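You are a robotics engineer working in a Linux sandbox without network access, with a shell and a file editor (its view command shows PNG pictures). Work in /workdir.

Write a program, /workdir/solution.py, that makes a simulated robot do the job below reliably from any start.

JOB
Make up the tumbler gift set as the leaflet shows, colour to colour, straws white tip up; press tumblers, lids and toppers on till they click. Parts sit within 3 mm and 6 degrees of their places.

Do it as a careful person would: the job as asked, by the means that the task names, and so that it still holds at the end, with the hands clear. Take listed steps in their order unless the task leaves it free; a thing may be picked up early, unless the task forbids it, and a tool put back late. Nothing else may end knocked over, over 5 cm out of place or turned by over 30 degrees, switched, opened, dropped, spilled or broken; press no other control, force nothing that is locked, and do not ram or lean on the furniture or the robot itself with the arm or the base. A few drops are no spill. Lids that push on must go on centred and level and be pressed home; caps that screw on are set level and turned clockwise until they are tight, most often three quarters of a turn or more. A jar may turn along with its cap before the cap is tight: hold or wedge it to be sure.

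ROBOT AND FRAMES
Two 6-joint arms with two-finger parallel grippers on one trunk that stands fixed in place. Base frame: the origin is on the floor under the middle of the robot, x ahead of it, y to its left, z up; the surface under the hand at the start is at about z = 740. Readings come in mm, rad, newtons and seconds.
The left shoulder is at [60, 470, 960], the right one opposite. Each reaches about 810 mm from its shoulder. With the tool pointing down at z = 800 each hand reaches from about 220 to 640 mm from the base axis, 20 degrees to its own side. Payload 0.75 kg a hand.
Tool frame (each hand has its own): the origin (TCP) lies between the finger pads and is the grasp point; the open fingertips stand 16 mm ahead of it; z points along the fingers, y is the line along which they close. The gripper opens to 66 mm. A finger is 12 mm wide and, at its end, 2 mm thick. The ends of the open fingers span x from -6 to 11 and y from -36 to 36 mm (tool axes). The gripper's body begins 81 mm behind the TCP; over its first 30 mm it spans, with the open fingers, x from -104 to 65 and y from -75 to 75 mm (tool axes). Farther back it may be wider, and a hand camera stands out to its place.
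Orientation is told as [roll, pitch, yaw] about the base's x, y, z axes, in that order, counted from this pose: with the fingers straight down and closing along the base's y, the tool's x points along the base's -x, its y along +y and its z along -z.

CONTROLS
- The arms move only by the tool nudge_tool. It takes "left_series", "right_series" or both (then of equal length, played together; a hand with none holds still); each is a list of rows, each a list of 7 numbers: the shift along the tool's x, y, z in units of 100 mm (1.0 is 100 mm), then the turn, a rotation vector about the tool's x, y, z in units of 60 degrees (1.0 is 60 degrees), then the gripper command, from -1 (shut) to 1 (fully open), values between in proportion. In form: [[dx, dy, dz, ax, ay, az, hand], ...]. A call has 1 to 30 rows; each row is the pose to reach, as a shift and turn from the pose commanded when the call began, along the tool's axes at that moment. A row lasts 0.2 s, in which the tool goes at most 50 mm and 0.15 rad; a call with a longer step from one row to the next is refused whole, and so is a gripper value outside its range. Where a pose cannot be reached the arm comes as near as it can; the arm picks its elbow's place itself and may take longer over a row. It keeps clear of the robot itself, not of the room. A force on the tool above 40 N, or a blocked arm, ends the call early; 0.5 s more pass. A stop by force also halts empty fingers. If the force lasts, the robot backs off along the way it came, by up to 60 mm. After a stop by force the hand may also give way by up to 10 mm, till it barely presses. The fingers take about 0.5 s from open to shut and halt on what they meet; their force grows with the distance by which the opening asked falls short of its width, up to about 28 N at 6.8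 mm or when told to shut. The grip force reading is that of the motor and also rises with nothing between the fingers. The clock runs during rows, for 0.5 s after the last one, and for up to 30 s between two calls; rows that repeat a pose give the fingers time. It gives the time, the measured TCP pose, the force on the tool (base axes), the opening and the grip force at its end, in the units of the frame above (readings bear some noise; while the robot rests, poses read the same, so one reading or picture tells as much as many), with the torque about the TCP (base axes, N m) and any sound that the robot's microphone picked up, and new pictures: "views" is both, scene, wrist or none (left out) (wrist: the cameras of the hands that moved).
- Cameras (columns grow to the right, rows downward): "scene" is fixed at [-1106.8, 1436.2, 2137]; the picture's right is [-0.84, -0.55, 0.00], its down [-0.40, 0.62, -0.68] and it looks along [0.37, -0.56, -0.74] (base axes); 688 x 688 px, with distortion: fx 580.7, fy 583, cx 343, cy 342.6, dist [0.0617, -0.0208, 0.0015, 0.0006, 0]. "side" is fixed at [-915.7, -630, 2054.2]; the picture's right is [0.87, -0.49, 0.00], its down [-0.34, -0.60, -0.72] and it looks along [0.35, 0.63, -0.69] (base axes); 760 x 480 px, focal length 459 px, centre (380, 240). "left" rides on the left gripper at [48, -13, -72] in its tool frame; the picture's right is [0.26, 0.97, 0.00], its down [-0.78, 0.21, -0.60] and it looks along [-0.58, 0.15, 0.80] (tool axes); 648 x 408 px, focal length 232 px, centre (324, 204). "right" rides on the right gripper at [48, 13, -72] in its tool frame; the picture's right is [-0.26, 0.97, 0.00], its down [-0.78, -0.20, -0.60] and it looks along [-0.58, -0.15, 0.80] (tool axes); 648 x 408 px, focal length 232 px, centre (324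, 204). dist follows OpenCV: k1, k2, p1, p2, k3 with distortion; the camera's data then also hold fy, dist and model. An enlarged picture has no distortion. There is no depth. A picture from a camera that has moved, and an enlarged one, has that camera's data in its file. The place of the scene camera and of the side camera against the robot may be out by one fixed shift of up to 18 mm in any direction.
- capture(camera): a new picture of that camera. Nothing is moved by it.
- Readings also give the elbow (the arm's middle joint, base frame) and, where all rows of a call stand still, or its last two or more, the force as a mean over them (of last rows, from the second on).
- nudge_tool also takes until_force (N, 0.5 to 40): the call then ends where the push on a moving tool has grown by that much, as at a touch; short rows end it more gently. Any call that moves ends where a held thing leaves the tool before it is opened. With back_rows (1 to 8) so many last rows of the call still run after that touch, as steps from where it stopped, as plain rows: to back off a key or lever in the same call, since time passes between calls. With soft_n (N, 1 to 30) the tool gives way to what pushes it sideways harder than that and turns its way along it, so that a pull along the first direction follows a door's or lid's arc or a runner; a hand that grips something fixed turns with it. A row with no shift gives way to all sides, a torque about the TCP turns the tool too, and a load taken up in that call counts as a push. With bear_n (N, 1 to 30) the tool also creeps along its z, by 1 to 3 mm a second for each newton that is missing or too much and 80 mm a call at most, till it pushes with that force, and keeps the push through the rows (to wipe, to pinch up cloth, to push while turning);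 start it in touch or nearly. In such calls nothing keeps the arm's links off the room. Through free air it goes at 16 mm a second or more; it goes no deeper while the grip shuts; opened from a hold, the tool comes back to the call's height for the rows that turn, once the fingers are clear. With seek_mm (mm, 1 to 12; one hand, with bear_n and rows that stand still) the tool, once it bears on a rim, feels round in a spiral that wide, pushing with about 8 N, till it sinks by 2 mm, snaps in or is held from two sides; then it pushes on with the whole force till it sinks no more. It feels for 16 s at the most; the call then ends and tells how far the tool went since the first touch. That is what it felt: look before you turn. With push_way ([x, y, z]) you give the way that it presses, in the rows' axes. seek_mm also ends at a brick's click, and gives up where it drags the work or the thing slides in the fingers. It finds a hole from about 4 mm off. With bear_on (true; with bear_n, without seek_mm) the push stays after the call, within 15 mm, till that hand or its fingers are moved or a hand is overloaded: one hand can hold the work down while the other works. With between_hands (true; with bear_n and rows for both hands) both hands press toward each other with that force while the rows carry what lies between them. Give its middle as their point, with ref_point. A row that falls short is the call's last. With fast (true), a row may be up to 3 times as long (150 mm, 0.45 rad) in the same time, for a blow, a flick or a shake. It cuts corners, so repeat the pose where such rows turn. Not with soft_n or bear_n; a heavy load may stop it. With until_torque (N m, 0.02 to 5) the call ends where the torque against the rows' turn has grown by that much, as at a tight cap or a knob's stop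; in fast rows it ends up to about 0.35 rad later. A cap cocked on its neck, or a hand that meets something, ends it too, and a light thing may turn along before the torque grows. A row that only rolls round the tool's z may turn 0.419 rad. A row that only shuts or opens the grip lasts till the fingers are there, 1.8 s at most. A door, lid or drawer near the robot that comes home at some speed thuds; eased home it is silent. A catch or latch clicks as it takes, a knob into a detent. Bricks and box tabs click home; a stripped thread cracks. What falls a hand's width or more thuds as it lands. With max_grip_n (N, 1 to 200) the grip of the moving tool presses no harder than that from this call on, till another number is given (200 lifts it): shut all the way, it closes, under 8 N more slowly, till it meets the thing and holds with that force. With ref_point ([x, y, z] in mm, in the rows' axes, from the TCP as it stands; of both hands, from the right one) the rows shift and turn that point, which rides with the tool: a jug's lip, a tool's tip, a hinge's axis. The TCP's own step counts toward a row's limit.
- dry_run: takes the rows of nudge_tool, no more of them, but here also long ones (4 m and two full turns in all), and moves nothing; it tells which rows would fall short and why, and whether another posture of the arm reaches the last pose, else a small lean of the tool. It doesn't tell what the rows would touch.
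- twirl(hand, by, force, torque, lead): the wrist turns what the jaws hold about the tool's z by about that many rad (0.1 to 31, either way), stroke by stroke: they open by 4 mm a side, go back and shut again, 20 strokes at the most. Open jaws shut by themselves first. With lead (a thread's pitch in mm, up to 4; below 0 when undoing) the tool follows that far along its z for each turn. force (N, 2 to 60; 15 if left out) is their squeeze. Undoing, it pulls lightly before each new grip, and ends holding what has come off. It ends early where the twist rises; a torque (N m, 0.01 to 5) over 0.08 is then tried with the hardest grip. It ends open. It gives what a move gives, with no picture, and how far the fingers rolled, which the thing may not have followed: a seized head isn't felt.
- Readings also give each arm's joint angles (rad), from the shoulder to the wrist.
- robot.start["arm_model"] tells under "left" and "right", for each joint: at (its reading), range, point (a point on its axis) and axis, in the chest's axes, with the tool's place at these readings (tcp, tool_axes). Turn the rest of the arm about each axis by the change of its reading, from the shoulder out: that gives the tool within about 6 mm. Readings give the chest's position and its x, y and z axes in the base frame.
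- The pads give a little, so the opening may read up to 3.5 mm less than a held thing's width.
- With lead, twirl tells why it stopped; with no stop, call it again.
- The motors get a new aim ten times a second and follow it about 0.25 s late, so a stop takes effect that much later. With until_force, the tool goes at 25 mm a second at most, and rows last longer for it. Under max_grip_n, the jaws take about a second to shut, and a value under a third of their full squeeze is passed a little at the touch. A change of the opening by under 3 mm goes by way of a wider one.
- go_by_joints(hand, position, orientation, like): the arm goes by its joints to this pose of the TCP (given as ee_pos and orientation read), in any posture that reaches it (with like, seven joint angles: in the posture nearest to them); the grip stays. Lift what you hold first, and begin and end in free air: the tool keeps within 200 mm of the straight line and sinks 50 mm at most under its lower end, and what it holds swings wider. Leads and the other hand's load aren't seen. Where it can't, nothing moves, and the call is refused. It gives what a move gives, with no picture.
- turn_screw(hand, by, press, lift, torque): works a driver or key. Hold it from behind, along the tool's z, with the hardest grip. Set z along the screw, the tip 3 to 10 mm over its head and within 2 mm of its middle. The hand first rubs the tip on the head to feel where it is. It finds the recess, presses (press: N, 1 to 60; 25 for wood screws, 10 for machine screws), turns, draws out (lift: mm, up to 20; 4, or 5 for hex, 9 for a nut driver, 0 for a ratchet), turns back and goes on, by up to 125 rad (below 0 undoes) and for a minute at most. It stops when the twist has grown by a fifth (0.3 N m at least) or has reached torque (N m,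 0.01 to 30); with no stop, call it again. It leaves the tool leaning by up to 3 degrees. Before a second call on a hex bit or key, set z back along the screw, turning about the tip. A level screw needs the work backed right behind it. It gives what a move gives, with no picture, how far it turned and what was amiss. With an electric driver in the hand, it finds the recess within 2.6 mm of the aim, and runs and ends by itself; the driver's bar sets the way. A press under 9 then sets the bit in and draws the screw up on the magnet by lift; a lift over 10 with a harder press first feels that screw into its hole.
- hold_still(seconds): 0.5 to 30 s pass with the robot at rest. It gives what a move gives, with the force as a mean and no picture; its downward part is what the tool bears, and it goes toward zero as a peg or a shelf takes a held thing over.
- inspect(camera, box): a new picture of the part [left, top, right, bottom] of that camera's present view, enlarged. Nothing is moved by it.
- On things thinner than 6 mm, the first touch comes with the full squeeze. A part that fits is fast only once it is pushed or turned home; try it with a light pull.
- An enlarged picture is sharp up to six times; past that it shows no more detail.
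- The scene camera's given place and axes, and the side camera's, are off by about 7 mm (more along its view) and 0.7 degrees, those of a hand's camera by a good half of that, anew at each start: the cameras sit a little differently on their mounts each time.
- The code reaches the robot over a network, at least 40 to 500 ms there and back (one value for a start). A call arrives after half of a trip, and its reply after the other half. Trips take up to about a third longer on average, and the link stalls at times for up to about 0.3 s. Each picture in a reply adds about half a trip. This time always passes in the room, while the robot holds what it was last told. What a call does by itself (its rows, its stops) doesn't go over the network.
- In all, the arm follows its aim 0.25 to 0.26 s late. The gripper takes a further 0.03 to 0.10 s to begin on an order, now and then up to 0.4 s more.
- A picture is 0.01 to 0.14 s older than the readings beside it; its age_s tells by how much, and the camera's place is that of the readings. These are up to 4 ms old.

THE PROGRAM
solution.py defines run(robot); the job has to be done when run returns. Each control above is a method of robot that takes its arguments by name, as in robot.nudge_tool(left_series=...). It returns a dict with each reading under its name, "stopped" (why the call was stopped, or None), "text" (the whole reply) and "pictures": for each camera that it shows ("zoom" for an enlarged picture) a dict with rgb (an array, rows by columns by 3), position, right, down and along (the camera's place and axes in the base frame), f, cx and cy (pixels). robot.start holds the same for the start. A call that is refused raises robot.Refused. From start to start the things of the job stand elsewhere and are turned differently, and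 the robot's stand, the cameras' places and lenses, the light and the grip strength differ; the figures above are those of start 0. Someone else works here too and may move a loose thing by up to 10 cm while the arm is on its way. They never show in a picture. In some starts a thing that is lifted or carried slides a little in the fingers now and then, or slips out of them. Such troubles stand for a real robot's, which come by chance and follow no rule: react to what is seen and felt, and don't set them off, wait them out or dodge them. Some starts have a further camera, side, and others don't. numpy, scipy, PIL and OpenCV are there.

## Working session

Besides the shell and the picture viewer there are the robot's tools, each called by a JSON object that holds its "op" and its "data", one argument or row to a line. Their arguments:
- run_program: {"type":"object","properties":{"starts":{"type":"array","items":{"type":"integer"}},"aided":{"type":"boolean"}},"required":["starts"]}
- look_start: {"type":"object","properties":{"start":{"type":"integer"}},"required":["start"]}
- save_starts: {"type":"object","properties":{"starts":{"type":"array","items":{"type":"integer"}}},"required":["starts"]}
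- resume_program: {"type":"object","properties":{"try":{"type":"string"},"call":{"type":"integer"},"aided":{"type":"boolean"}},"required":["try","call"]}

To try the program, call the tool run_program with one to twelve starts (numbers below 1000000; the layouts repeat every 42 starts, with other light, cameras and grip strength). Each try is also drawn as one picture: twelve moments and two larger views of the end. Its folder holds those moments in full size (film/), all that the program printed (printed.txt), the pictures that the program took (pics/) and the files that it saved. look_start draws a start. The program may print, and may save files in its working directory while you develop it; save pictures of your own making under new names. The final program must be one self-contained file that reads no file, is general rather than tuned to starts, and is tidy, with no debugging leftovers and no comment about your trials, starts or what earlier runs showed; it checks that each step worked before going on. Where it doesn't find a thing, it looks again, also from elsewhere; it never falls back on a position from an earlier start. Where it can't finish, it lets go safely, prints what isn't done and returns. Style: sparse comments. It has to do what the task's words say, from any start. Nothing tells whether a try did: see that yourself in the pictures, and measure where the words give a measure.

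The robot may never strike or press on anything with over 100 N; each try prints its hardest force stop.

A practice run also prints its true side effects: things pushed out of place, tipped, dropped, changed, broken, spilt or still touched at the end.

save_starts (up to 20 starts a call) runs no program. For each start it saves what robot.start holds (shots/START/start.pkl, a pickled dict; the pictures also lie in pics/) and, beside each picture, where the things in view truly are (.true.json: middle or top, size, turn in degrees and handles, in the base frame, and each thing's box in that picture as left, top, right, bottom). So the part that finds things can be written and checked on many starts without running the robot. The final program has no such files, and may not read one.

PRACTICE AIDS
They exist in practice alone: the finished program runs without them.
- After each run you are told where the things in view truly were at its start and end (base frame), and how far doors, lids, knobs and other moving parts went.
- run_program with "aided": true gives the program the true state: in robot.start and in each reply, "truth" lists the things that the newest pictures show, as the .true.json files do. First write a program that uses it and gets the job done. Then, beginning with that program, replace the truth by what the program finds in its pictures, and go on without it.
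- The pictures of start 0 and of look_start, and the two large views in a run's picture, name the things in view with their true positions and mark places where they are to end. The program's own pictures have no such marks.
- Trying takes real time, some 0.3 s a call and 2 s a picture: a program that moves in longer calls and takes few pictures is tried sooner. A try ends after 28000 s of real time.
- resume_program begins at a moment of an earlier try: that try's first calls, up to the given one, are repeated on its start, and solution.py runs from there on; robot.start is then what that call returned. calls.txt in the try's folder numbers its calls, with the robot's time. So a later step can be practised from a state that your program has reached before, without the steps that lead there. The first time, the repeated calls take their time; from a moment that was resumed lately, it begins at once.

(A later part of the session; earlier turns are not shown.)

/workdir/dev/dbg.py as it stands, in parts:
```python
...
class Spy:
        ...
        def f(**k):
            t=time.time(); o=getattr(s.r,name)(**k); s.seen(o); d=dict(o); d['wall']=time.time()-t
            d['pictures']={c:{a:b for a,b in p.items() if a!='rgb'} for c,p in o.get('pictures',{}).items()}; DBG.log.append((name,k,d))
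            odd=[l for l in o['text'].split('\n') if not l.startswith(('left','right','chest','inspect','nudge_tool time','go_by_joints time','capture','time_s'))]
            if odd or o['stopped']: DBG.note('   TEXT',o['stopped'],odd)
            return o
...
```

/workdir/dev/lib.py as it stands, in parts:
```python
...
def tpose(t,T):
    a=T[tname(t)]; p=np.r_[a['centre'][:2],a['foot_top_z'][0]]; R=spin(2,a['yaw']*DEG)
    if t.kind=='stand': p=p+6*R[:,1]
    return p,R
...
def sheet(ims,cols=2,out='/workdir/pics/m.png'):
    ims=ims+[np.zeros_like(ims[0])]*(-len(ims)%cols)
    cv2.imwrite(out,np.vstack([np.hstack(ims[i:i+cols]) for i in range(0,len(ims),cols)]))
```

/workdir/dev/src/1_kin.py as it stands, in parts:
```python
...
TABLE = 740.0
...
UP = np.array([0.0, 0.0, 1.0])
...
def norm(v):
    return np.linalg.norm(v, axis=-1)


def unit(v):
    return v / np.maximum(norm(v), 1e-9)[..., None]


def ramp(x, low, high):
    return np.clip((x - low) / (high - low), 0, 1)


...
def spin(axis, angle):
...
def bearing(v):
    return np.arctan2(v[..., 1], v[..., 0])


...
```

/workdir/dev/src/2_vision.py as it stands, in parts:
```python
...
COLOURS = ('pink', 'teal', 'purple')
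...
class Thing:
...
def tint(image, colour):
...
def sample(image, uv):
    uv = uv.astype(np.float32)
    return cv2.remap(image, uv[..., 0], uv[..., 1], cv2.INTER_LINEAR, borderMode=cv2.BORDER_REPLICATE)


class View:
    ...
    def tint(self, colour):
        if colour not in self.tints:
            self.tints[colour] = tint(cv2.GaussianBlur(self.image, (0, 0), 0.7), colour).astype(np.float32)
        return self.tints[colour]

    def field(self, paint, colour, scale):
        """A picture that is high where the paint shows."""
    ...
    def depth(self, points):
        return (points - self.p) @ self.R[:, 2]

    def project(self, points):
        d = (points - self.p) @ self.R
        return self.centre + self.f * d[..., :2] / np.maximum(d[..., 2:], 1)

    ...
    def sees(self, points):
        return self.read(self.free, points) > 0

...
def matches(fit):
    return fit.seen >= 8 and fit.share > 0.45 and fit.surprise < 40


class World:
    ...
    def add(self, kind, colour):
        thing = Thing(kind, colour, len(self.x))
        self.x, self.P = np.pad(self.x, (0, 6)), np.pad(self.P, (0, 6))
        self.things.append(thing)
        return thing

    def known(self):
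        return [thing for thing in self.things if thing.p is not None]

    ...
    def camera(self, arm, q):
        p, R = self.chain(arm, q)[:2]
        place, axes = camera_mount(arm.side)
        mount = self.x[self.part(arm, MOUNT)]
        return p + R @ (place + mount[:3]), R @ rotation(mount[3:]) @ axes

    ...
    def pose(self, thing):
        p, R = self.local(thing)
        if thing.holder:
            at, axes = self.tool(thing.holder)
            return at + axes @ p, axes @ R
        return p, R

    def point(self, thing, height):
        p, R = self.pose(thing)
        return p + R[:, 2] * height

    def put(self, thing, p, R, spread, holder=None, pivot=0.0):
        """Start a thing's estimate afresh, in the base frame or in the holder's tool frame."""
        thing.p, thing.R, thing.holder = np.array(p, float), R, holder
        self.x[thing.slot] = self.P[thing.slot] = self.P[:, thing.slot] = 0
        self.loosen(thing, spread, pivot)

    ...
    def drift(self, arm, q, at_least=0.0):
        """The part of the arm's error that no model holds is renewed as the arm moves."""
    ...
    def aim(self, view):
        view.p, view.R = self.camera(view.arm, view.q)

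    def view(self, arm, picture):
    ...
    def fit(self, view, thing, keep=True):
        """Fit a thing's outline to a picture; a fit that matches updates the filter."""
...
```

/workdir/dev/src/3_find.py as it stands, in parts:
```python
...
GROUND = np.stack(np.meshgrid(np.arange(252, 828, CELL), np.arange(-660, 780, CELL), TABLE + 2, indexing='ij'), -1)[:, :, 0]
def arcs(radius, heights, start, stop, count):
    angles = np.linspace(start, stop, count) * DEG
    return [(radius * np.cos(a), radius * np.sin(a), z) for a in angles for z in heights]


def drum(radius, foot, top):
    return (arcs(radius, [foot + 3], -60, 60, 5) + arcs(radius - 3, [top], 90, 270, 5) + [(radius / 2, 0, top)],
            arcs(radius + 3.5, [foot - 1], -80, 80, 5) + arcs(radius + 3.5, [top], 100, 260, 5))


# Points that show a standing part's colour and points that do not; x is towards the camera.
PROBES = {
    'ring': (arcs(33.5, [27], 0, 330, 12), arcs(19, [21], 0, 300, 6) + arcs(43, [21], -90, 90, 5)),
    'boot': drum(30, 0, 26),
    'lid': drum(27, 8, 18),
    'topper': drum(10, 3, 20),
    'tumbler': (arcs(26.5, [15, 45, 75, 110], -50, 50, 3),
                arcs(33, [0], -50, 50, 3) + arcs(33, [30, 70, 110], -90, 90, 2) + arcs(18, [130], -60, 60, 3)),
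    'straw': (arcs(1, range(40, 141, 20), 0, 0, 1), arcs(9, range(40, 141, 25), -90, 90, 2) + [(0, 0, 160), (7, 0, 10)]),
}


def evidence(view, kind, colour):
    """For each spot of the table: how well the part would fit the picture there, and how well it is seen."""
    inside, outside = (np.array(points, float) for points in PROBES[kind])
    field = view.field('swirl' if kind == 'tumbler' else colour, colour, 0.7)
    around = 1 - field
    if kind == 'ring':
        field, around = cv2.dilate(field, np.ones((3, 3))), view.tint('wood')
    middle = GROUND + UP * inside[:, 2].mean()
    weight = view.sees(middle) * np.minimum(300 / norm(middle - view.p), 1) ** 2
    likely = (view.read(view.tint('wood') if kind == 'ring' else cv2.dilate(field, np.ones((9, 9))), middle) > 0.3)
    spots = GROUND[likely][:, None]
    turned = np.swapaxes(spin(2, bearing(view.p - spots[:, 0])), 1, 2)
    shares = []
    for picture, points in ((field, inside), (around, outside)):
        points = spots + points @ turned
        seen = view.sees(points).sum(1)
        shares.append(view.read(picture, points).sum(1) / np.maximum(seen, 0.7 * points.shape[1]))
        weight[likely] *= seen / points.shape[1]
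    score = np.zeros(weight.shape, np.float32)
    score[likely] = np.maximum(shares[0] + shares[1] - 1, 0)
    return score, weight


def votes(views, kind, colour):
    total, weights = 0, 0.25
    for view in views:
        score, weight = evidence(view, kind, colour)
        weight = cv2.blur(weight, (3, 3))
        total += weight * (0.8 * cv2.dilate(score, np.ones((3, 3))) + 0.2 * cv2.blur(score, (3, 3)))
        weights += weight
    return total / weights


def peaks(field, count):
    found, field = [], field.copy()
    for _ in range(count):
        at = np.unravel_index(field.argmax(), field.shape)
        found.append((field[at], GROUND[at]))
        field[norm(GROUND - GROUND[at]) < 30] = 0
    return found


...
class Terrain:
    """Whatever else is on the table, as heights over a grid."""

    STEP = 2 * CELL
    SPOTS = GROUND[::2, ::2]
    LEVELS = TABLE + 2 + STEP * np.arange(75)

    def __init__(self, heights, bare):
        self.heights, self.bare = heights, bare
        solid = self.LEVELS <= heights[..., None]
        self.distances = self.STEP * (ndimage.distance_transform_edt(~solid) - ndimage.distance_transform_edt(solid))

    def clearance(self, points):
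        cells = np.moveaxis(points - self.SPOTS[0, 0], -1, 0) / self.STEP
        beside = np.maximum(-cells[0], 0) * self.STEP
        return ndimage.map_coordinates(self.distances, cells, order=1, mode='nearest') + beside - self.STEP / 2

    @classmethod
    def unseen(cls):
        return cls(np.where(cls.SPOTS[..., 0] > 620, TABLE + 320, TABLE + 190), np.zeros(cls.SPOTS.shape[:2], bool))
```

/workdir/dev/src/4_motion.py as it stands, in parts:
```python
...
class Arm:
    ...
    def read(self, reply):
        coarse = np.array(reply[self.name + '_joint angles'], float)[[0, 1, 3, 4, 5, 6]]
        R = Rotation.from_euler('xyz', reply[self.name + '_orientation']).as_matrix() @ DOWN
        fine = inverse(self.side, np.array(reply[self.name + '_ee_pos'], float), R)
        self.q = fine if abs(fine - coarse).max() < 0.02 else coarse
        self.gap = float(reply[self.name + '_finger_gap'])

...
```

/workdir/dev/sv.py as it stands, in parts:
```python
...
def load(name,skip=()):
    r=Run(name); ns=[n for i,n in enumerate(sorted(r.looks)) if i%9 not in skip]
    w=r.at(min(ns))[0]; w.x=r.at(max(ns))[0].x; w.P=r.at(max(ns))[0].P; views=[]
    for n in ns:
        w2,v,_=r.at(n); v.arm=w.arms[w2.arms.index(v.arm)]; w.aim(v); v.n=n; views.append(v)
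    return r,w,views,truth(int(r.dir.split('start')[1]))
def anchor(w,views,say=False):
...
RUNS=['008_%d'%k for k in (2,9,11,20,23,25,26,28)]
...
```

View /workdir/pics/m.png

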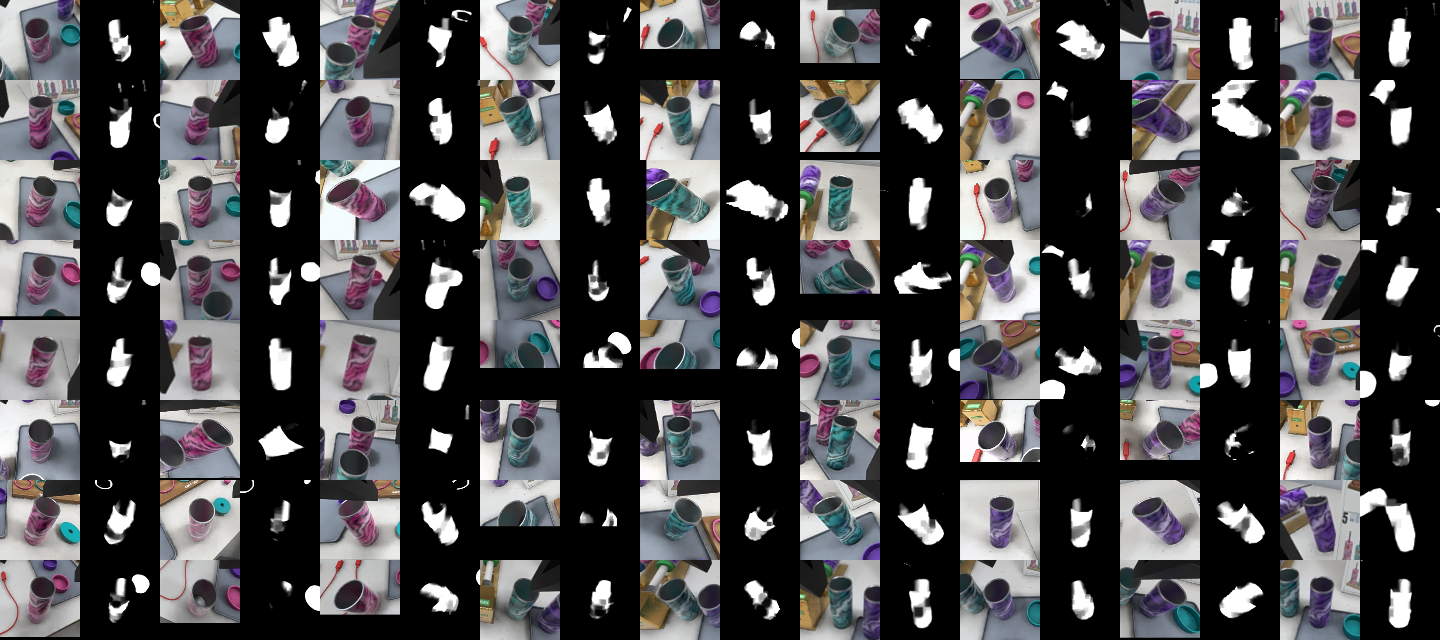

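```bash
cd /workdir/dev; python3 - <<'E'
p='src/3_find.py'; s=open(p).read()
a=s.index('def drum'); b=s.index('def votes')
s=s[:a]+'''def drum(radius, foot, top):
    return {'paint': arcs(radius, [foot + 3], -60, 60, 5) + arcs(radius - 3, [top], 90, 270, 5) + [(radius / 2, 0, top)],
            'other': arcs(radius + 3.5, [foot - 1], -80, 80, 5) + arcs(radius + 3.5, [top], 100, 260, 5)}


# What points about a standing part look like; x is towards the camera.
PROBES = {
    'ring': {'paint': arcs(33.5, [27], 0, 330, 12), 'wood': arcs(19, [21], 0, 300, 6) + arcs(43, [21], -90, 90, 5)},
    'boot': drum(30, 0, 26),
    'lid': drum(27, 8, 18),
    'topper': drum(10, 3, 20),
    'tumbler': {'paint': arcs(26.5, [15, 45, 75, 110], -45, 45, 3), 'dark': arcs(17, [130], 0, 300, 6),
                'other': arcs(34, [0], -50, 50, 3) + arcs(34, [30, 70, 110], -90, 90, 2)},
    'straw': {'paint': arcs(1, range(40, 141, 20), 0, 0, 1),
              'other': arcs(9, range(40, 141, 25), -90, 90, 2) + [(0, 0, 160), (7, 0, 10)]},
}


def evidence(view, kind, colour):
    """For each spot of the table: how well the part would fit the picture there, and how well it is seen."""
    paint = view.field('swirl' if kind == 'tumbler' else colour, colour, 0.7)
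    pictures = {'paint': cv2.dilate(paint, np.ones((3, 3))) if kind == 'ring' else paint, 'other': 1 - paint,
                'wood': view.tint('wood'), 'dark': ramp(view.image.max(2), 130, 90)}
    middle = GROUND + UP * np.mean(PROBES[kind]['paint'], 0)[2]
    ray = middle - view.p
    weight = view.sees(middle) * np.minimum(350 / norm(ray), 1) ** 2
    if kind in ('tumbler', 'straw'):
        weight *= ramp(norm(unit(ray)[..., :2]), 0.2, 0.6)
    likely = view.read(pictures['wood'] if kind == 'ring' else cv2.dilate(paint, np.ones((9, 9))), middle) > 0.3
    spots = GROUND[likely][:, None]
    turned = np.swapaxes(spin(2, bearing(view.p - spots[:, 0])), 1, 2)
    score = np.zeros(weight.shape, np.float32)
    score[likely] = 1
    for look, points in PROBES[kind].items():
        points = spots + np.array(points, float) @ turned
        seen = view.sees(points).mean(1)
        score[likely] *= ramp(view.read(pictures[look], points).mean(1) / np.maximum(seen, 0.7), 0.15, 1)
        weight[likely] *= seen
    return score, weight


'''+s[b:]
open(p,'w').write(s)
E
cat > d2.py <<'E'
from sv import *
skip=eval(sys.argv[1]) if len(sys.argv)>1 else ()
for name in RUNS:
    r,w,views,T=load(name,skip); stand=anchor(w,views); off=w.pose(stand)[0]-tpose(stand,T)[0]; t0=time.time()
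    for kind in ('boot','lid','topper','tumbler','straw'):
        out=[]
        for c in COLOURS:
            p=tpose(Thing(kind,c,0),T)[0]+off; f=votes(views,kind,c); d=norm((GROUND-p)[...,:2])
            at=GROUND[np.unravel_index((f*(d<20)).argmax(),f.shape)]; g=f*(d>30); fa=GROUND[np.unravel_index(g.argmax(),f.shape)]
            who=[k for k in ('boot','lid','topper','tumbler','straw') if k!=kind and norm((tpose(Thing(k,c,0),T)[0]+off-fa)[:2])<40]
            out.append(f'{f[d<20].max():.2f} e{norm((at-p)[:2]):2.0f} /{g.max():.2f} {(who[0] if who else "%d,%d"%tuple(fa[:2])):9}')
        print(name[4:].rjust(2),kind.ljust(8),' | '.join(out))
print(time.time()-t0)
E
python3 d2.py
```

```text
 2 boot     0.43 e 3 /0.34 lid       | 0.82 e 5 /0.31 lid       | 0.64 e 4 /0.33 lid      
 2 lid      0.81 e 2 /0.42 boot      | 0.78 e 4 /0.37 boot      | 0.77 e 2 /0.45 boot     
 2 topper   0.64 e 2 /0.28 lid       | 0.62 e 4 /0.33 lid       | 0.60 e 1 /0.32 tumbler  
 2 tumbler  0.58 e 6 /0.11 384,378   | 0.17 e 9 /0.19 boot      | 0.68 e 2 /0.14 lid      
 2 straw    0.84 e 2 /0.34 687,591   | 0.86 e 5 /0.33 585,-18   | 0.76 e 3 /0.37 tumbler  
 9 boot     0.53 e 2 /0.38 tumbler   | 0.67 e 2 /0.31 lid       | 0.84 e 3 /0.36 lid      
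 9 lid      0.78 e 1 /0.47 boot      | 0.81 e 1 /0.41 boot      | 0.78 e 2 /0.34 boot     
 9 topper   0.64 e 3 /0.29 tumbler   | 0.55 e 1 /0.33 tumbler   | 0.54 e 2 /0.29 lid      
 9 tumbler  0.72 e 4 /0.15 456,501   | 0.54 e 1 /0.14 423,660   | 0.45 e 5 /0.23 558,618  
 9 straw    0.87 e 3 /0.41 630,210   | 0.89 e 2 /0.43 tumbler   | 0.85 e 1 /0.34 633,159  
11 boot     0.67 e 2 /0.28 lid       | 0.85 e 3 /0.34 lid       | 0.81 e 2 /0.26 lid      
11 lid      0.74 e 3 /0.36 boot      | 0.84 e 1 /0.34 boot      | 0.73 e 2 /0.33 boot     
11 topper   0.63 e 2 /0.33 lid       | 0.62 e 2 /0.31 lid       | 0.56 e 5 /0.31 lid      
11 tumbler  0.70 e 2 /0.12 486,300   | 0.56 e 2 /0.17 654,381   | 0.38 e 5 /0.10 342,426  
11 straw    0.89 e 2 /0.36 726,555   | 0.87 e 2 /0.37 tumbler   | 0.85 e 2 /0.33 boot     
20 boot     0.73 e 6 /0.32 tumbler   | 0.56 e 6 /0.37 lid       | 0.80 e 5 /0.33 lid      
20 lid      0.82 e 3 /0.39 boot      | 0.83 e 5 /0.45 boot      | 0.75 e 2 /0.36 boot     
20 topper   0.64 e 3 /0.33 lid       | 0.58 e 1 /0.33 tumbler   | 0.60 e 3 /0.30 lid      
20 tumbler  0.63 e 7 /0.13 465,333   | 0.57 e 5 /0.14 360,339   | 0.47 e 4 /0.13 645,429  
20 straw    0.78 e 4 /0.35 738,594   | 0.78 e 4 /0.38 tumbler   | 0.85 e 8 /0.34 tumbler  
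23 boot     0.62 e 1 /0.37 tumbler   | 0.73 e 3 /0.31 lid       | 0.80 e 3 /0.34 lid      
23 lid      0.83 e 2 /0.41 boot      | 0.82 e 2 /0.33 boot      | 0.75 e 1 /0.31 boot     
23 topper   0.63 e 3 /0.31 tumbler   | 0.67 e 1 /0.30 tumbler   | 0.65 e 1 /0.28 lid      
23 tumbler  0.67 e 7 /0.22 660,498   | 0.68 e 2 /0.19 450,468   | 0.53 e 2 /0.19 boot     
23 straw    0.89 e 1 /0.35 tumbler   | 0.87 e 1 /0.36 tumbler   | 0.86 e 1 /0.36 tumbler  
25 boot     0.71 e 2 /0.31 lid       | 0.71 e 2 /0.38 tumbler   | 0.50 e 1 /0.35 lid      
25 lid      0.80 e 2 /0.38 boot      | 0.77 e 1 /0.48 tumbler   | 0.73 e 3 /0.44 boot     
25 topper   0.68 e 2 /0.29 lid       | 0.65 e 2 /0.35 tumbler   | 0.51 e 3 /0.31 lid      
25 tumbler  0.49 e 1 /0.09 boot      | 0.71 e 3 /0.12 474,342   | 0.32 e 5 /0.07 474,447  
25 straw    0.83 e 1 /0.35 783,603   | 0.82 e 2 /0.32 738,30    | 0.83 e 2 /0.32 741,3    
26 boot     0.62 e 1 /0.32 lid       | 0.66 e 1 /0.35 tumbler   | 0.83 e 3 /0.34 tumbler  
26 lid      0.75 e 2 /0.40 boot      | 0.81 e 1 /0.43 tumbler   | 0.72 e 5 /0.36 tumbler  
26 topper   0.69 e 1 /0.30 boot      | 0.61 e 2 /0.34 tumbler   | 0.66 e 0 /0.34 lid      
26 tumbler  0.35 e 1 /0.10 boot      | 0.78 e 1 /0.18 492,225   | 0.65 e 8 /0.23 681,291  
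26 straw    0.81 e 0 /0.38 tumbler   | 0.84 e 2 /0.37 tumbler   | 0.86 e 1 /0.33 tumbler  
28 boot     0.77 e 2 /0.34 lid       | 0.82 e 2 /0.29 lid       | 0.80 e 3 /0.40 tumbler  
28 lid      0.83 e 0 /0.38 boot      | 0.78 e 4 /0.34 boot      | 0.68 e 3 /0.45 tumbler  
28 topper   0.68 e 3 /0.29 lid       | 0.77 e 2 /0.32 tumbler   | 0.67 e 3 /0.31 lid      
28 tumbler  0.30 e 5 /0.11 273,471   | 0.41 e 4 /0.19 525,492   | 0.80 e 0 /0.28 boot     
28 straw    0.85 e 1 /0.36 657,114   | 0.87 e 2 /0.37 tumbler   | 0.80 e 4 /0.41 714,558  
9.461036443710327
```

```bash
cd /workdir/dev; python3 - <<'E'
p='src/3_find.py'; s=open(p).read()
a=s.index('def evidence'); b=s.index('def peaks')
s=s[:a]+'''def unclaimed(view, solids):
    """The part of a picture that the known things do not cover."""
    covered = np.zeros(view.free.shape, np.uint8)
    for solid in solids:
        if view.depth(solid).min() > 20:
            cv2.fillConvexPoly(covered, cv2.convexHull(np.rint(view.project(solid)).astype(np.int32)), 1)
    return 1 - cv2.dilate(covered, np.ones((3, 3))).astype(np.float32)


def evidence(view, kind, colour, solids=()):
    """For each spot of the table: how well the part would fit the picture there, and how well it is seen."""
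    clear = unclaimed(view, solids)
    paint = view.field('swirl' if kind == 'tumbler' else colour, colour, 0.7)
    pictures = {'paint': cv2.dilate(paint, np.ones((3, 3))) if kind == 'ring' else paint, 'other': 1 - paint,
                'wood': view.tint('wood'), 'dark': ramp(view.image.max(2), 130, 90)}
    middle = GROUND + UP * np.mean(PROBES[kind]['paint'], 0)[2]
    ray = middle - view.p
    weight = view.read(clear, middle) * np.minimum(350 / norm(ray), 1) ** 2
    if kind in ('tumbler', 'straw'):
        weight *= ramp(norm(unit(ray)[..., :2]), 0.2, 0.6)
    likely = view.read(pictures['wood'] if kind == 'ring' else cv2.dilate(paint, np.ones((9, 9))), middle) > 0.3
    spots = GROUND[likely][:, None]
    turned = np.swapaxes(spin(2, bearing(view.p - spots[:, 0])), 1, 2)
    score = likely.astype(np.float32)
    for look, points in PROBES[kind].items():
        points = spots + np.array(points, float) @ turned
        seen = view.read(clear, points).mean(1)
        score[likely] *= ramp(view.read(clear * pictures[look], points).mean(1) / np.maximum(seen, 0.7), 0.15, 1)
        weight[likely] *= seen
    return score, weight


def votes(views, kind, colour, solids):
    total, weights = 0, 0.25
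    for view in views:
        score, weight = evidence(view, kind, colour, solids)
        weight = cv2.blur(weight, (3, 3))
        total += weight * (0.8 * cv2.dilate(score, np.ones((3, 3))) + 0.2 * cv2.blur(score, (3, 3)))
        weights += weight
    return total / weights


'''+s[b:]
a=s.index('    @classmethod\n    def unseen')
s=s[:a]+'''    @classmethod
    def unseen(cls):
        return cls(np.where(cls.SPOTS[..., 0] > 620, TABLE + 300, TABLE + 190), np.zeros(cls.SPOTS.shape[:2], bool))

    @classmethod
    def carved(cls, views, solids):
        """Something stands where the pictures agree on colour or black; a bare spot shows no edges."""
        voxels = (cls.SPOTS[:, :, None] + np.outer(cls.LEVELS - cls.LEVELS[0], UP)).astype(np.float32)
        marked, seen, edged = 0, 0, 0
        for view in views:
            image, clear = cv2.GaussianBlur(view.image, (0, 0), 0.8), unclaimed(view, solids) * view.free
            high, light = image.max(2), np.percentile(view.image.mean(2), 90)
            ink = (np.ptp(image, axis=2) > 0.25 * high + 8) | (high < 0.28 * light)
            edges = np.hypot(*np.gradient(np.log(image.mean(2) + 10))) > 0.035
            layers = np.dstack([clear, clear * cv2.dilate(ink.astype(np.uint8), np.ones((3, 3))), clear * (ink | edges)])
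            uv = view.project(voxels).reshape(len(voxels), -1, 2)
            shown = sample(layers, uv).reshape(voxels.shape) * ramp(view.depth(voxels), 750, 450)[..., None]
            shown[view.depth(voxels) < 40] = 0
            seen, marked, edged = seen + shown[..., 0], marked + shown[..., 1], edged + shown[:, :, 0, 2]
        solid = ndimage.uniform_filter((marked > 0.72 * seen + 0.5).astype(np.float32), 2) > 0.6
        heights = np.where(solid, cls.LEVELS, cls.LEVELS[0]).max(2)
        tall = np.where(heights > TABLE + 110, heights + 20, 0)
        heights = np.maximum(ndimage.maximum_filter(heights, 3), ndimage.maximum_filter(tall, 7))
        return cls(heights, (edged < 0.3 * seen[:, :, 0] - 0.1) & (heights < TABLE + 5))
'''
s=s.replace("np.arange(75)","np.arange(60)")
open(p,'w').write(s)
p='src/2_vision.py'; s=open(p).read()
s=s.replace('''    def put(self, thing, p, R, spread''','''    def solid(self, thing, margin=0.0):
        """Points whose convex hull holds the thing."""
        p, R = self.pose(thing)
        if thing.kind == 'stand':
            return p + np.array(list(itertools.product((-130, 130), (-61, 61), (0, 30)))) @ R.T
        ring = spin(2, np.arange(12) * np.pi / 6)[..., 0] * (thing.radius + margin)
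        return p + np.vstack([ring, ring + thing.height * UP]) @ R.T

    def put(self, thing, p, R, spread''')
open(p,'w').write(s)
E
cat > d3.py <<'E'
from sv import *
KINDS=('lid','boot','straw','topper','tumbler')
def identify(w,views,missing,say=False):
    scores={}
    for least in (0.5,0.3,0.15):
        solids=[w.solid(t) for t in w.known()]
        for t in [t for t in missing if t.p is None]:
            field=votes(views,t.kind,t.colour,solids)
            for o in w.known():
                if o.kind!='stand': field[norm((GROUND-w.pose(o)[0])[...,:2])<0.8*(o.radius+t.radius)]=0
            (s,at),(s2,_)=peaks(field,2)
            if s>least: w.put(t,at,np.eye(3),[4,4,2,1,1,0]); scores[t]=s,s2
    return scores
ims=[]
for name in RUNS:
    r,w,views,T=load(name); stand=anchor(w,views); t0=time.time()
    parts=[w.add(k,c) for k in KINDS for c in COLOURS]; sc=identify(w,views,parts); t1=time.time()
    hits={t:[] for t in parts}
    for v in views:
        w.drift(v.arm,v.q,400); w.aim(v)
        for t in w.known():
            if t.kind!='stand' and norm(w.pose(t)[0]-v.p)<520 and v.sees(w.point(t,t.height/2)): hits[t].append(matches(w.fit(v,t)))
    t2=time.time()
    for v in views: w.drift(v.arm,v.q,4000); w.aim(v)
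    print(name,' '.join(f"{t.colour[:2]}{t.kind[:2]} {sc[t][0]:.2f}/{sc[t][1]:.2f} {sum(hits[t])}/{len(hits[t])} e{norm((w.pose(t)[0]-tpose(t,T)[0])[:2]):.0f},{(w.pose(t)[0]-tpose(t,T)[0])[2]:.0f}|" if t in sc else f'{t} MISSING' for t in parts))
    solids=[w.solid(t,4) for t in w.known()]
    pickle.dump((w,[(v.p,v.R) for v in views],solids),open(f'/tmp/{name}.pkl','wb'))
    print(t1-t0,t2-t1)
E
python3 d3.py
cat > d4.py <<'E'
from sv import *
ims=[]
for name in RUNS:
    r,w,views,T=load(name); w,poses,solids=pickle.load(open(f'/tmp/{name}.pkl','rb')); t0=time.time()
    for v,(p,R) in zip(views,poses): v.p,v.R=p,R
    te=Terrain.carved(views,solids)
    im=cv2.applyColorMap(np.clip((te.heights-742)*.85,0,255).astype(np.uint8),cv2.COLORMAP_TURBO); im[te.bare]=(200,200,200); im=cv2.resize(im,None,fx=3,fy=3,interpolation=0)
    for t in w.known():
        uv=(w.solid(t)[:,1::-1]-GROUND[0,0,1::-1])/2; cv2.polylines(im,[cv2.convexHull(uv.astype(np.int32))],True,(0,0,255))
    im=im[::-1,::-1].copy(); cv2.putText(im,name,(5,15),0,.5,(255,255,255)); ims.append(im)
print(time.time()-t0); sheet(ims,2)
E
python3 d4.py
```

```text
008_2 pili 0.81/0.42 5/5 e4,-1| teli 0.78/0.37 4/4 e3,-2| puli 0.77/0.45 4/4 e3,-0| pibo 0.44/0.25 2/2 e8,-1| tebo 0.82/0.21 5/5 e8,-2| pubo 0.64/0.29 5/5 e5,-2| pist 0.84/0.34 2/4 e4,-2| test 0.86/0.33 2/5 e7,-1| pust 0.76/0.38 4/4 e2,-2| pito 0.64/0.28 5/5 e4,1| teto 0.62/0.32 4/4 e5,0| puto 0.60/0.32 5/6 e5,0| pitu 0.59/0.13 4/4 e8,-2| teal tumbler MISSING putu 0.73/0.17 5/5 e8,-2|
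16.075132846832275 0.9072914123535156
008_9 pili 0.78/0.47 4/4 e5,-1| teli 0.81/0.45 5/5 e5,-1| puli 0.78/0.34 6/6 e5,-1| pibo 0.53/0.38 2/2 e5,-0| tebo 0.64/0.31 5/5 e5,-1| pubo 0.84/0.27 4/4 e6,-0| pist 0.87/0.41 3/7 e4,-2| test 0.89/0.43 3/8 e4,-3| pust 0.85/0.34 3/3 e4,-2| pito 0.64/0.29 4/4 e3,1| teto 0.55/0.33 7/7 e4,1| puto 0.54/0.28 7/8 e4,0| pitu 0.72/0.20 5/5 e6,-1| tetu 0.54/0.14 4/4 e7,-1| putu 0.45/0.22 3/3 e4,-0|
10.941158294677734 1.2275147438049316
008_11 pili 0.74/0.36 3/3 e2,1| teli 0.84/0.34 4/4 e3,-1| puli 0.73/0.33 5/5 e2,-0| pibo 0.67/0.28 3/3 e3,-1| tebo 0.85/0.26 7/7 e2,-1| pubo 0.81/0.24 4/4 e2,-0| pist 0.89/0.36 0/5 e3,-2| test 0.87/0.37 2/6 e2,-2| pust 0.85/0.33 4/4 e2,-2| pito 0.63/0.26 3/3 e1,3| teto 0.62/0.27 2/2 e2,3| puto 0.56/0.28 7/7 e2,1| pitu 0.70/0.11 7/7 e2,-1| tetu 0.56/0.17 2/2 e2,0| putu 0.30/0.08 4/4 e2,-0|
10.781033277511597 0.8008968830108643
008_20 pili 0.82/0.39 7/7 e5,-2| teli 0.83/0.45 4/4 e1,-2| puli 0.75/0.36 8/8 e3,-2| pibo 0.73/0.32 7/7 e8,-1| tebo 0.56/0.28 2/2 e10,0| pubo 0.80/0.25 3/3 e7,-1| pist 0.78/0.35 0/4 e4,-2| test 0.78/0.38 2/5 e5,-2| pust 0.85/0.34 4/4 e3,-2| pito 0.64/0.30 7/7 e4,-0| teto 0.58/0.33 6/6 e4,1| puto 0.60/0.26 4/4 e3,-0| pitu 0.63/0.13 5/5 e8,-1| tetu 0.57/0.14 3/3 e7,-1| putu 0.47/0.14 2/2 e10,1|
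12.61798906326294 0.9754185676574707
008_23 pili 0.79/0.41 3/3 e2,-2| teli 0.82/0.33 7/7 e3,-1| puli 0.76/0.31 8/8 e3,-1| pibo 0.62/0.37 6/6 e2,-1| tebo 0.73/0.26 6/6 e2,-1| pubo 0.80/0.27 6/6 e2,-1| pist 0.88/0.35 3/5 e4,-2| test 0.87/0.36 1/3 e2,-2| pust 0.86/0.36 2/5 e3,-1| pito 0.63/0.31 4/4 e4,1| teto 0.67/0.30 8/8 e3,1| puto 0.65/0.27 6/6 e4,1| pitu 0.67/0.18 1/1 e3,1| tetu 0.68/0.22 5/5 e2,-1| putu 0.51/0.28 8/8 e3,-1|
12.12131953239441 1.1966938972473145
008_25 pili 0.80/0.38 4/4 e6,-2| teli 0.77/0.48 6/6 e4,-2| puli 0.73/0.44 6/6 e5,-1| pibo 0.71/0.24 8/8 e4,0| tebo 0.71/0.38 4/4 e4,1| pubo 0.50/0.22 2/2 e4,0| pist 0.83/0.35 2/5 e6,2| test 0.82/0.32 1/3 e4,-2| pust 0.83/0.32 2/4 e5,-2| pito 0.68/0.25 5/5 e4,2| teto 0.65/0.35 8/8 e4,1| puto 0.51/0.30 3/4 e5,-0| pitu 0.59/0.07 5/5 e4,-0| tetu 0.71/0.12 4/4 e4,-0| putu 0.37/0.08 4/4 e4,0|
13.869495391845703 0.9277234077453613
008_26 pili 0.75/0.40 5/5 e1,3| teli 0.81/0.43 4/4 e1,1| puli 0.72/0.36 5/5 e2,-1| pibo 0.62/0.25 5/5 e2,0| tebo 0.66/0.35 6/6 e2,-0| pubo 0.83/0.34 6/6 e2,1| pist 0.81/0.36 2/5 e2,-2| test 0.84/0.38 2/6 e3,-2| pust 0.86/0.33 3/3 e1,-1| pito 0.69/0.26 6/6 e1,2| teto 0.61/0.34 2/2 e3,1| puto 0.63/0.32 4/4 e1,0| pitu 0.32/0.06 5/5 e1,2| tetu 0.78/0.19 7/7 e2,-0| putu 0.65/0.17 2/2 e3,-1|
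14.865692615509033 1.3628344535827637
008_28 pili 0.83/0.38 7/7 e9,0| teli 0.78/0.34 5/5 e9,-1| puli 0.68/0.45 3/3 e10,2| pibo 0.77/0.24 4/4 e5,-0| tebo 0.82/0.25 6/6 e5,-1| pubo 0.80/0.40 5/5 e5,-2| pist 0.85/0.36 2/5 e9,0| test 0.87/0.37 3/6 e9,-0| pust 0.79/0.41 2/3 e9,-2| pito 0.68/0.26 8/8 e9,1| teto 0.77/0.32 4/4 e7,2| puto 0.67/0.28 4/4 e10,1| pitu 0.31/0.11 4/4 e5,-1| tetu 0.43/0.18 5/5 e6,-2| putu 0.80/0.20 6/6 e5,-2|
12.575998067855835 1.028867244720459
4.808951377868652
```

View /workdir/pics/m.png

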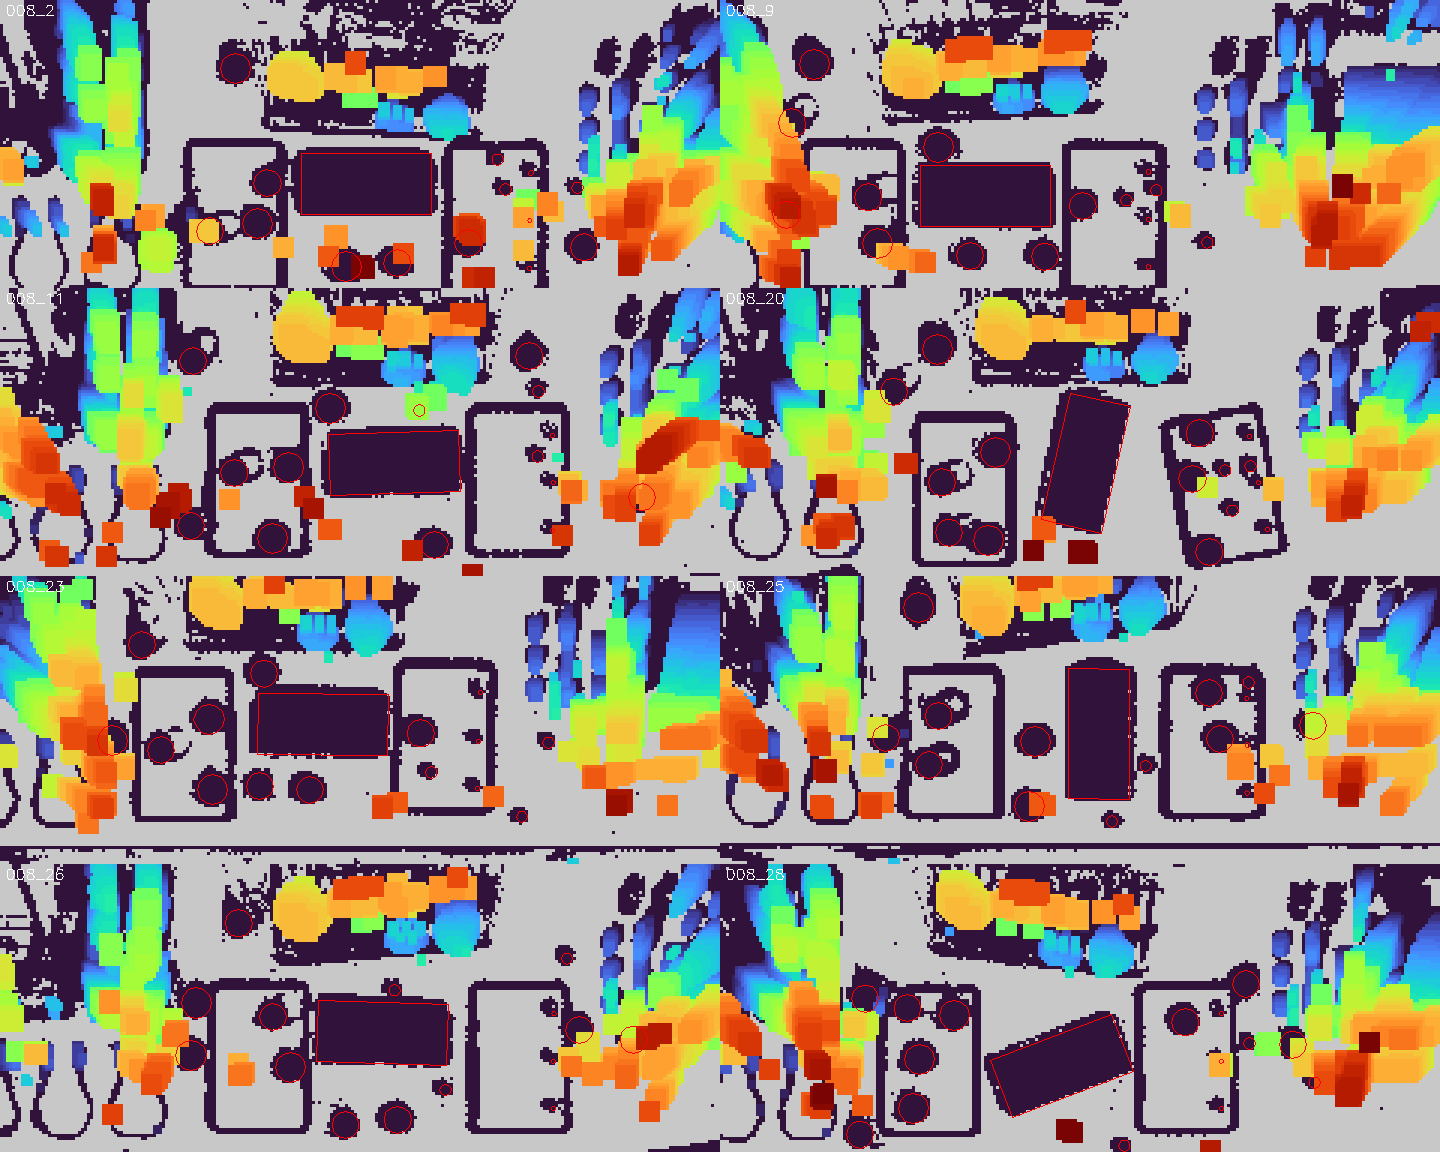

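```bash
cd /workdir/dev; python3 - <<'E'
p='src/3_find.py'; s=open(p).read()
a=s.index('    @classmethod\n    def carved')
s=s[:a]+'''    @classmethod
    def carved(cls, views, solids):
        """Bare ground shows no edges; on the rest, things rise as far as the pictures agree on colour or black."""
        voxels = (cls.SPOTS[:, :, None] + np.outer(cls.LEVELS - cls.LEVELS[0], UP)).astype(np.float32)
        marked, seen, edged = 0, 0, 0
        for view in views:
            image, clear = cv2.GaussianBlur(view.image, (0, 0), 0.8), unclaimed(view, solids) * view.free
            high, light = image.max(2), np.percentile(image.mean(2), 90)
            ink = (np.ptp(image, axis=2) > 0.25 * high + 8) | (high < 0.28 * light)
            edges = np.hypot(*np.gradient(np.log(image.mean(2) + 10))) > 0.035
            layers = np.dstack([clear, clear * ndimage.maximum_filter(ink, 3), clear * (ink | edges)])
            depth, uv = view.depth(voxels), view.project(voxels).reshape(len(voxels), -1, 2)
            shown = sample(layers, uv).reshape(voxels.shape) * (ramp(depth, 750, 450) * (depth > 40))[..., None]
            seen, marked, edged = seen + shown[..., 0], marked + shown[..., 1], edged + shown[:, :, 0, 2]
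        taken = np.zeros(edged.shape, np.uint8)
        for solid in solids:
            cells = np.rint((solid - cls.SPOTS[0, 0])[:, 1::-1] / cls.STEP).astype(np.int32)
            cv2.fillConvexPoly(taken, cv2.convexHull(cells), 1)
        busy = (edged > 0.3 * seen[:, :, 0] - 0.1) & ~ndimage.binary_dilation(taken, iterations=2)
        bulky = ndimage.maximum_filter(ndimage.minimum_filter(busy, 5), 7)
        solid = (ndimage.uniform_filter(1.0 * (marked > 0.72 * seen + 0.5), 2) > 0.6) & bulky[..., None]
        heights = np.where(solid, cls.LEVELS, cls.LEVELS[0]).max(2)
        tall = ndimage.maximum_filter(np.where(heights > TABLE + 110, heights + 20, 0), 13)
        heights = np.maximum(np.maximum(ndimage.maximum_filter(heights, 3), tall) * bulky, TABLE + 2 + 6 * busy)
        return cls(heights, ~busy & ~bulky)
'''
open(p,'w').write(s)
E
python3 d4.py
```

```text
4.093638181686401
```

View /workdir/pics/m.png

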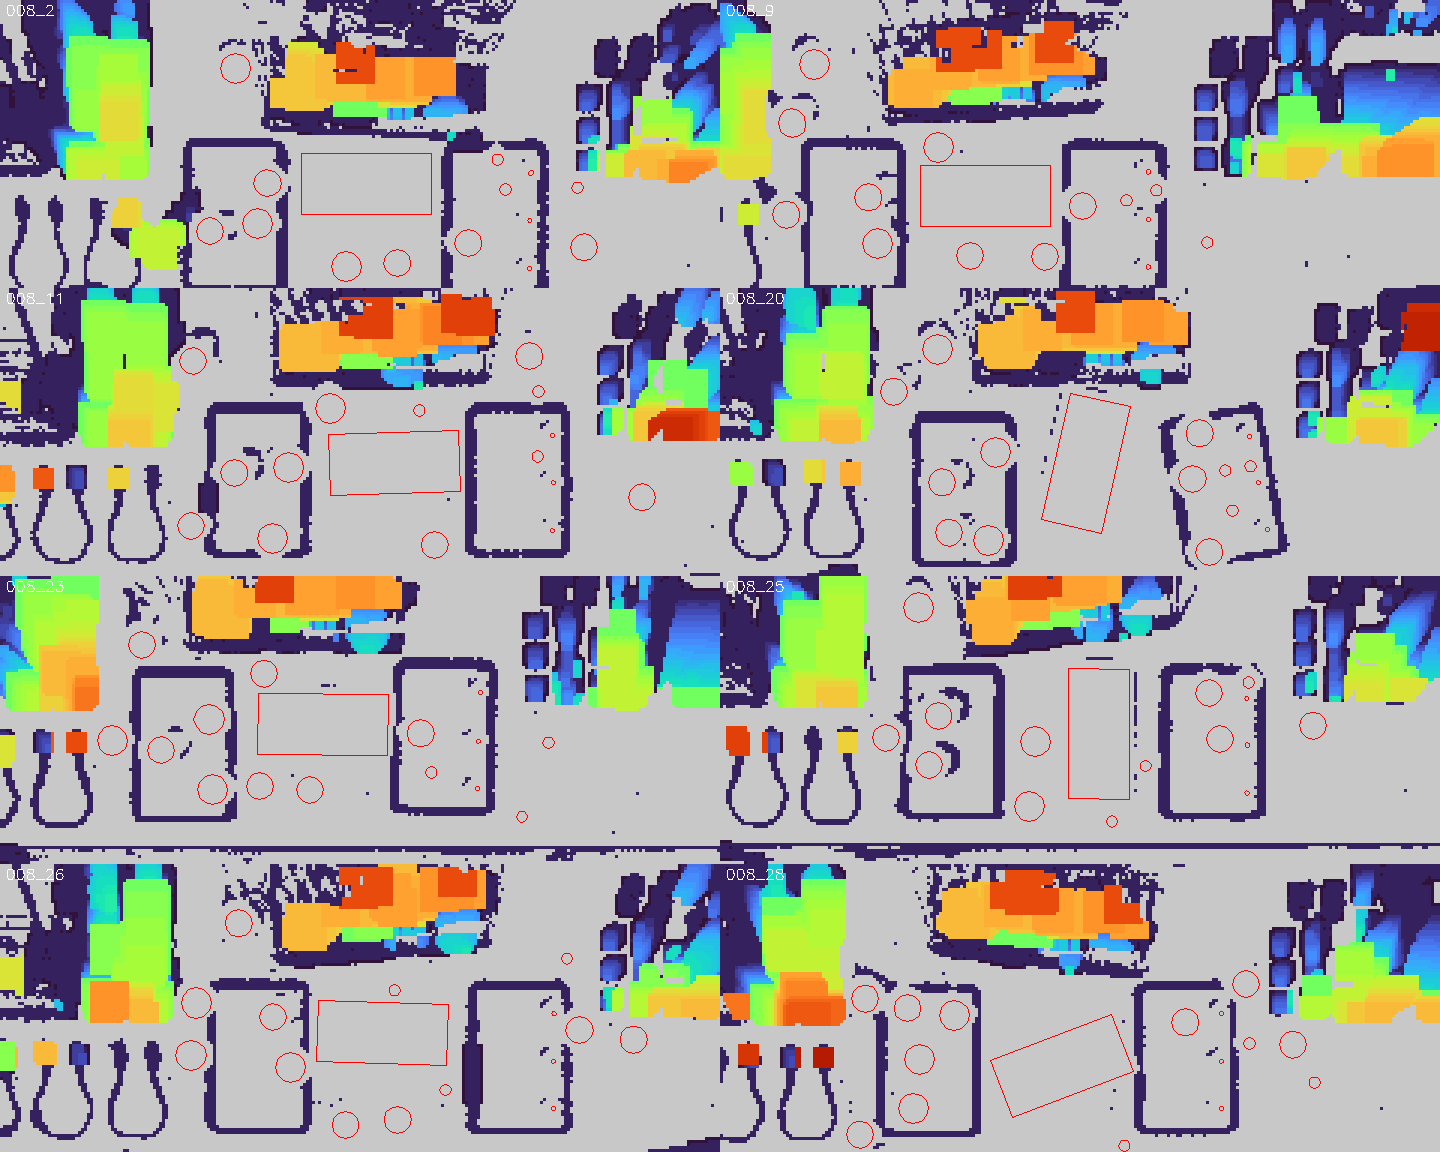

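```bash
cd /workdir/dev; python3 - <<'E'
p='src/3_find.py'; s=open(p).read()
s=s.replace("bulky = ndimage.maximum_filter(ndimage.minimum_filter(busy, 5), 7)","bulky = ndimage.maximum_filter(ndimage.minimum_filter(ndimage.maximum_filter(busy, 3), 11), 10)")
s=s.replace("np.arange(60)","np.arange(56)")
s=s.replace("heights = np.where(solid, cls.LEVELS, cls.LEVELS[0]).max(2)","heights = np.where(solid, cls.LEVELS, cls.LEVELS[0]).max(2).clip(max=TABLE + 240)")
s=s.replace('''    def clearance(self, points):''','''    def bare_around(self):
        """How far the ground is bare about each spot."""
        return self.STEP * ndimage.distance_transform_edt(np.pad(self.bare, 1))[1:-1, 1:-1]

    def clearance(self, points):''')
open(p,'w').write(s)
E
python3 d4.py; python3 -c "
import cv2; m=cv2.imread('/workdir/pics/m.png'); cv2.imwrite('/workdir/pics/m.png',cv2.resize(m,None,fx=.6,fy=.6,interpolation=cv2.INTER_AREA))"
```

```text
3.143080472946167
```

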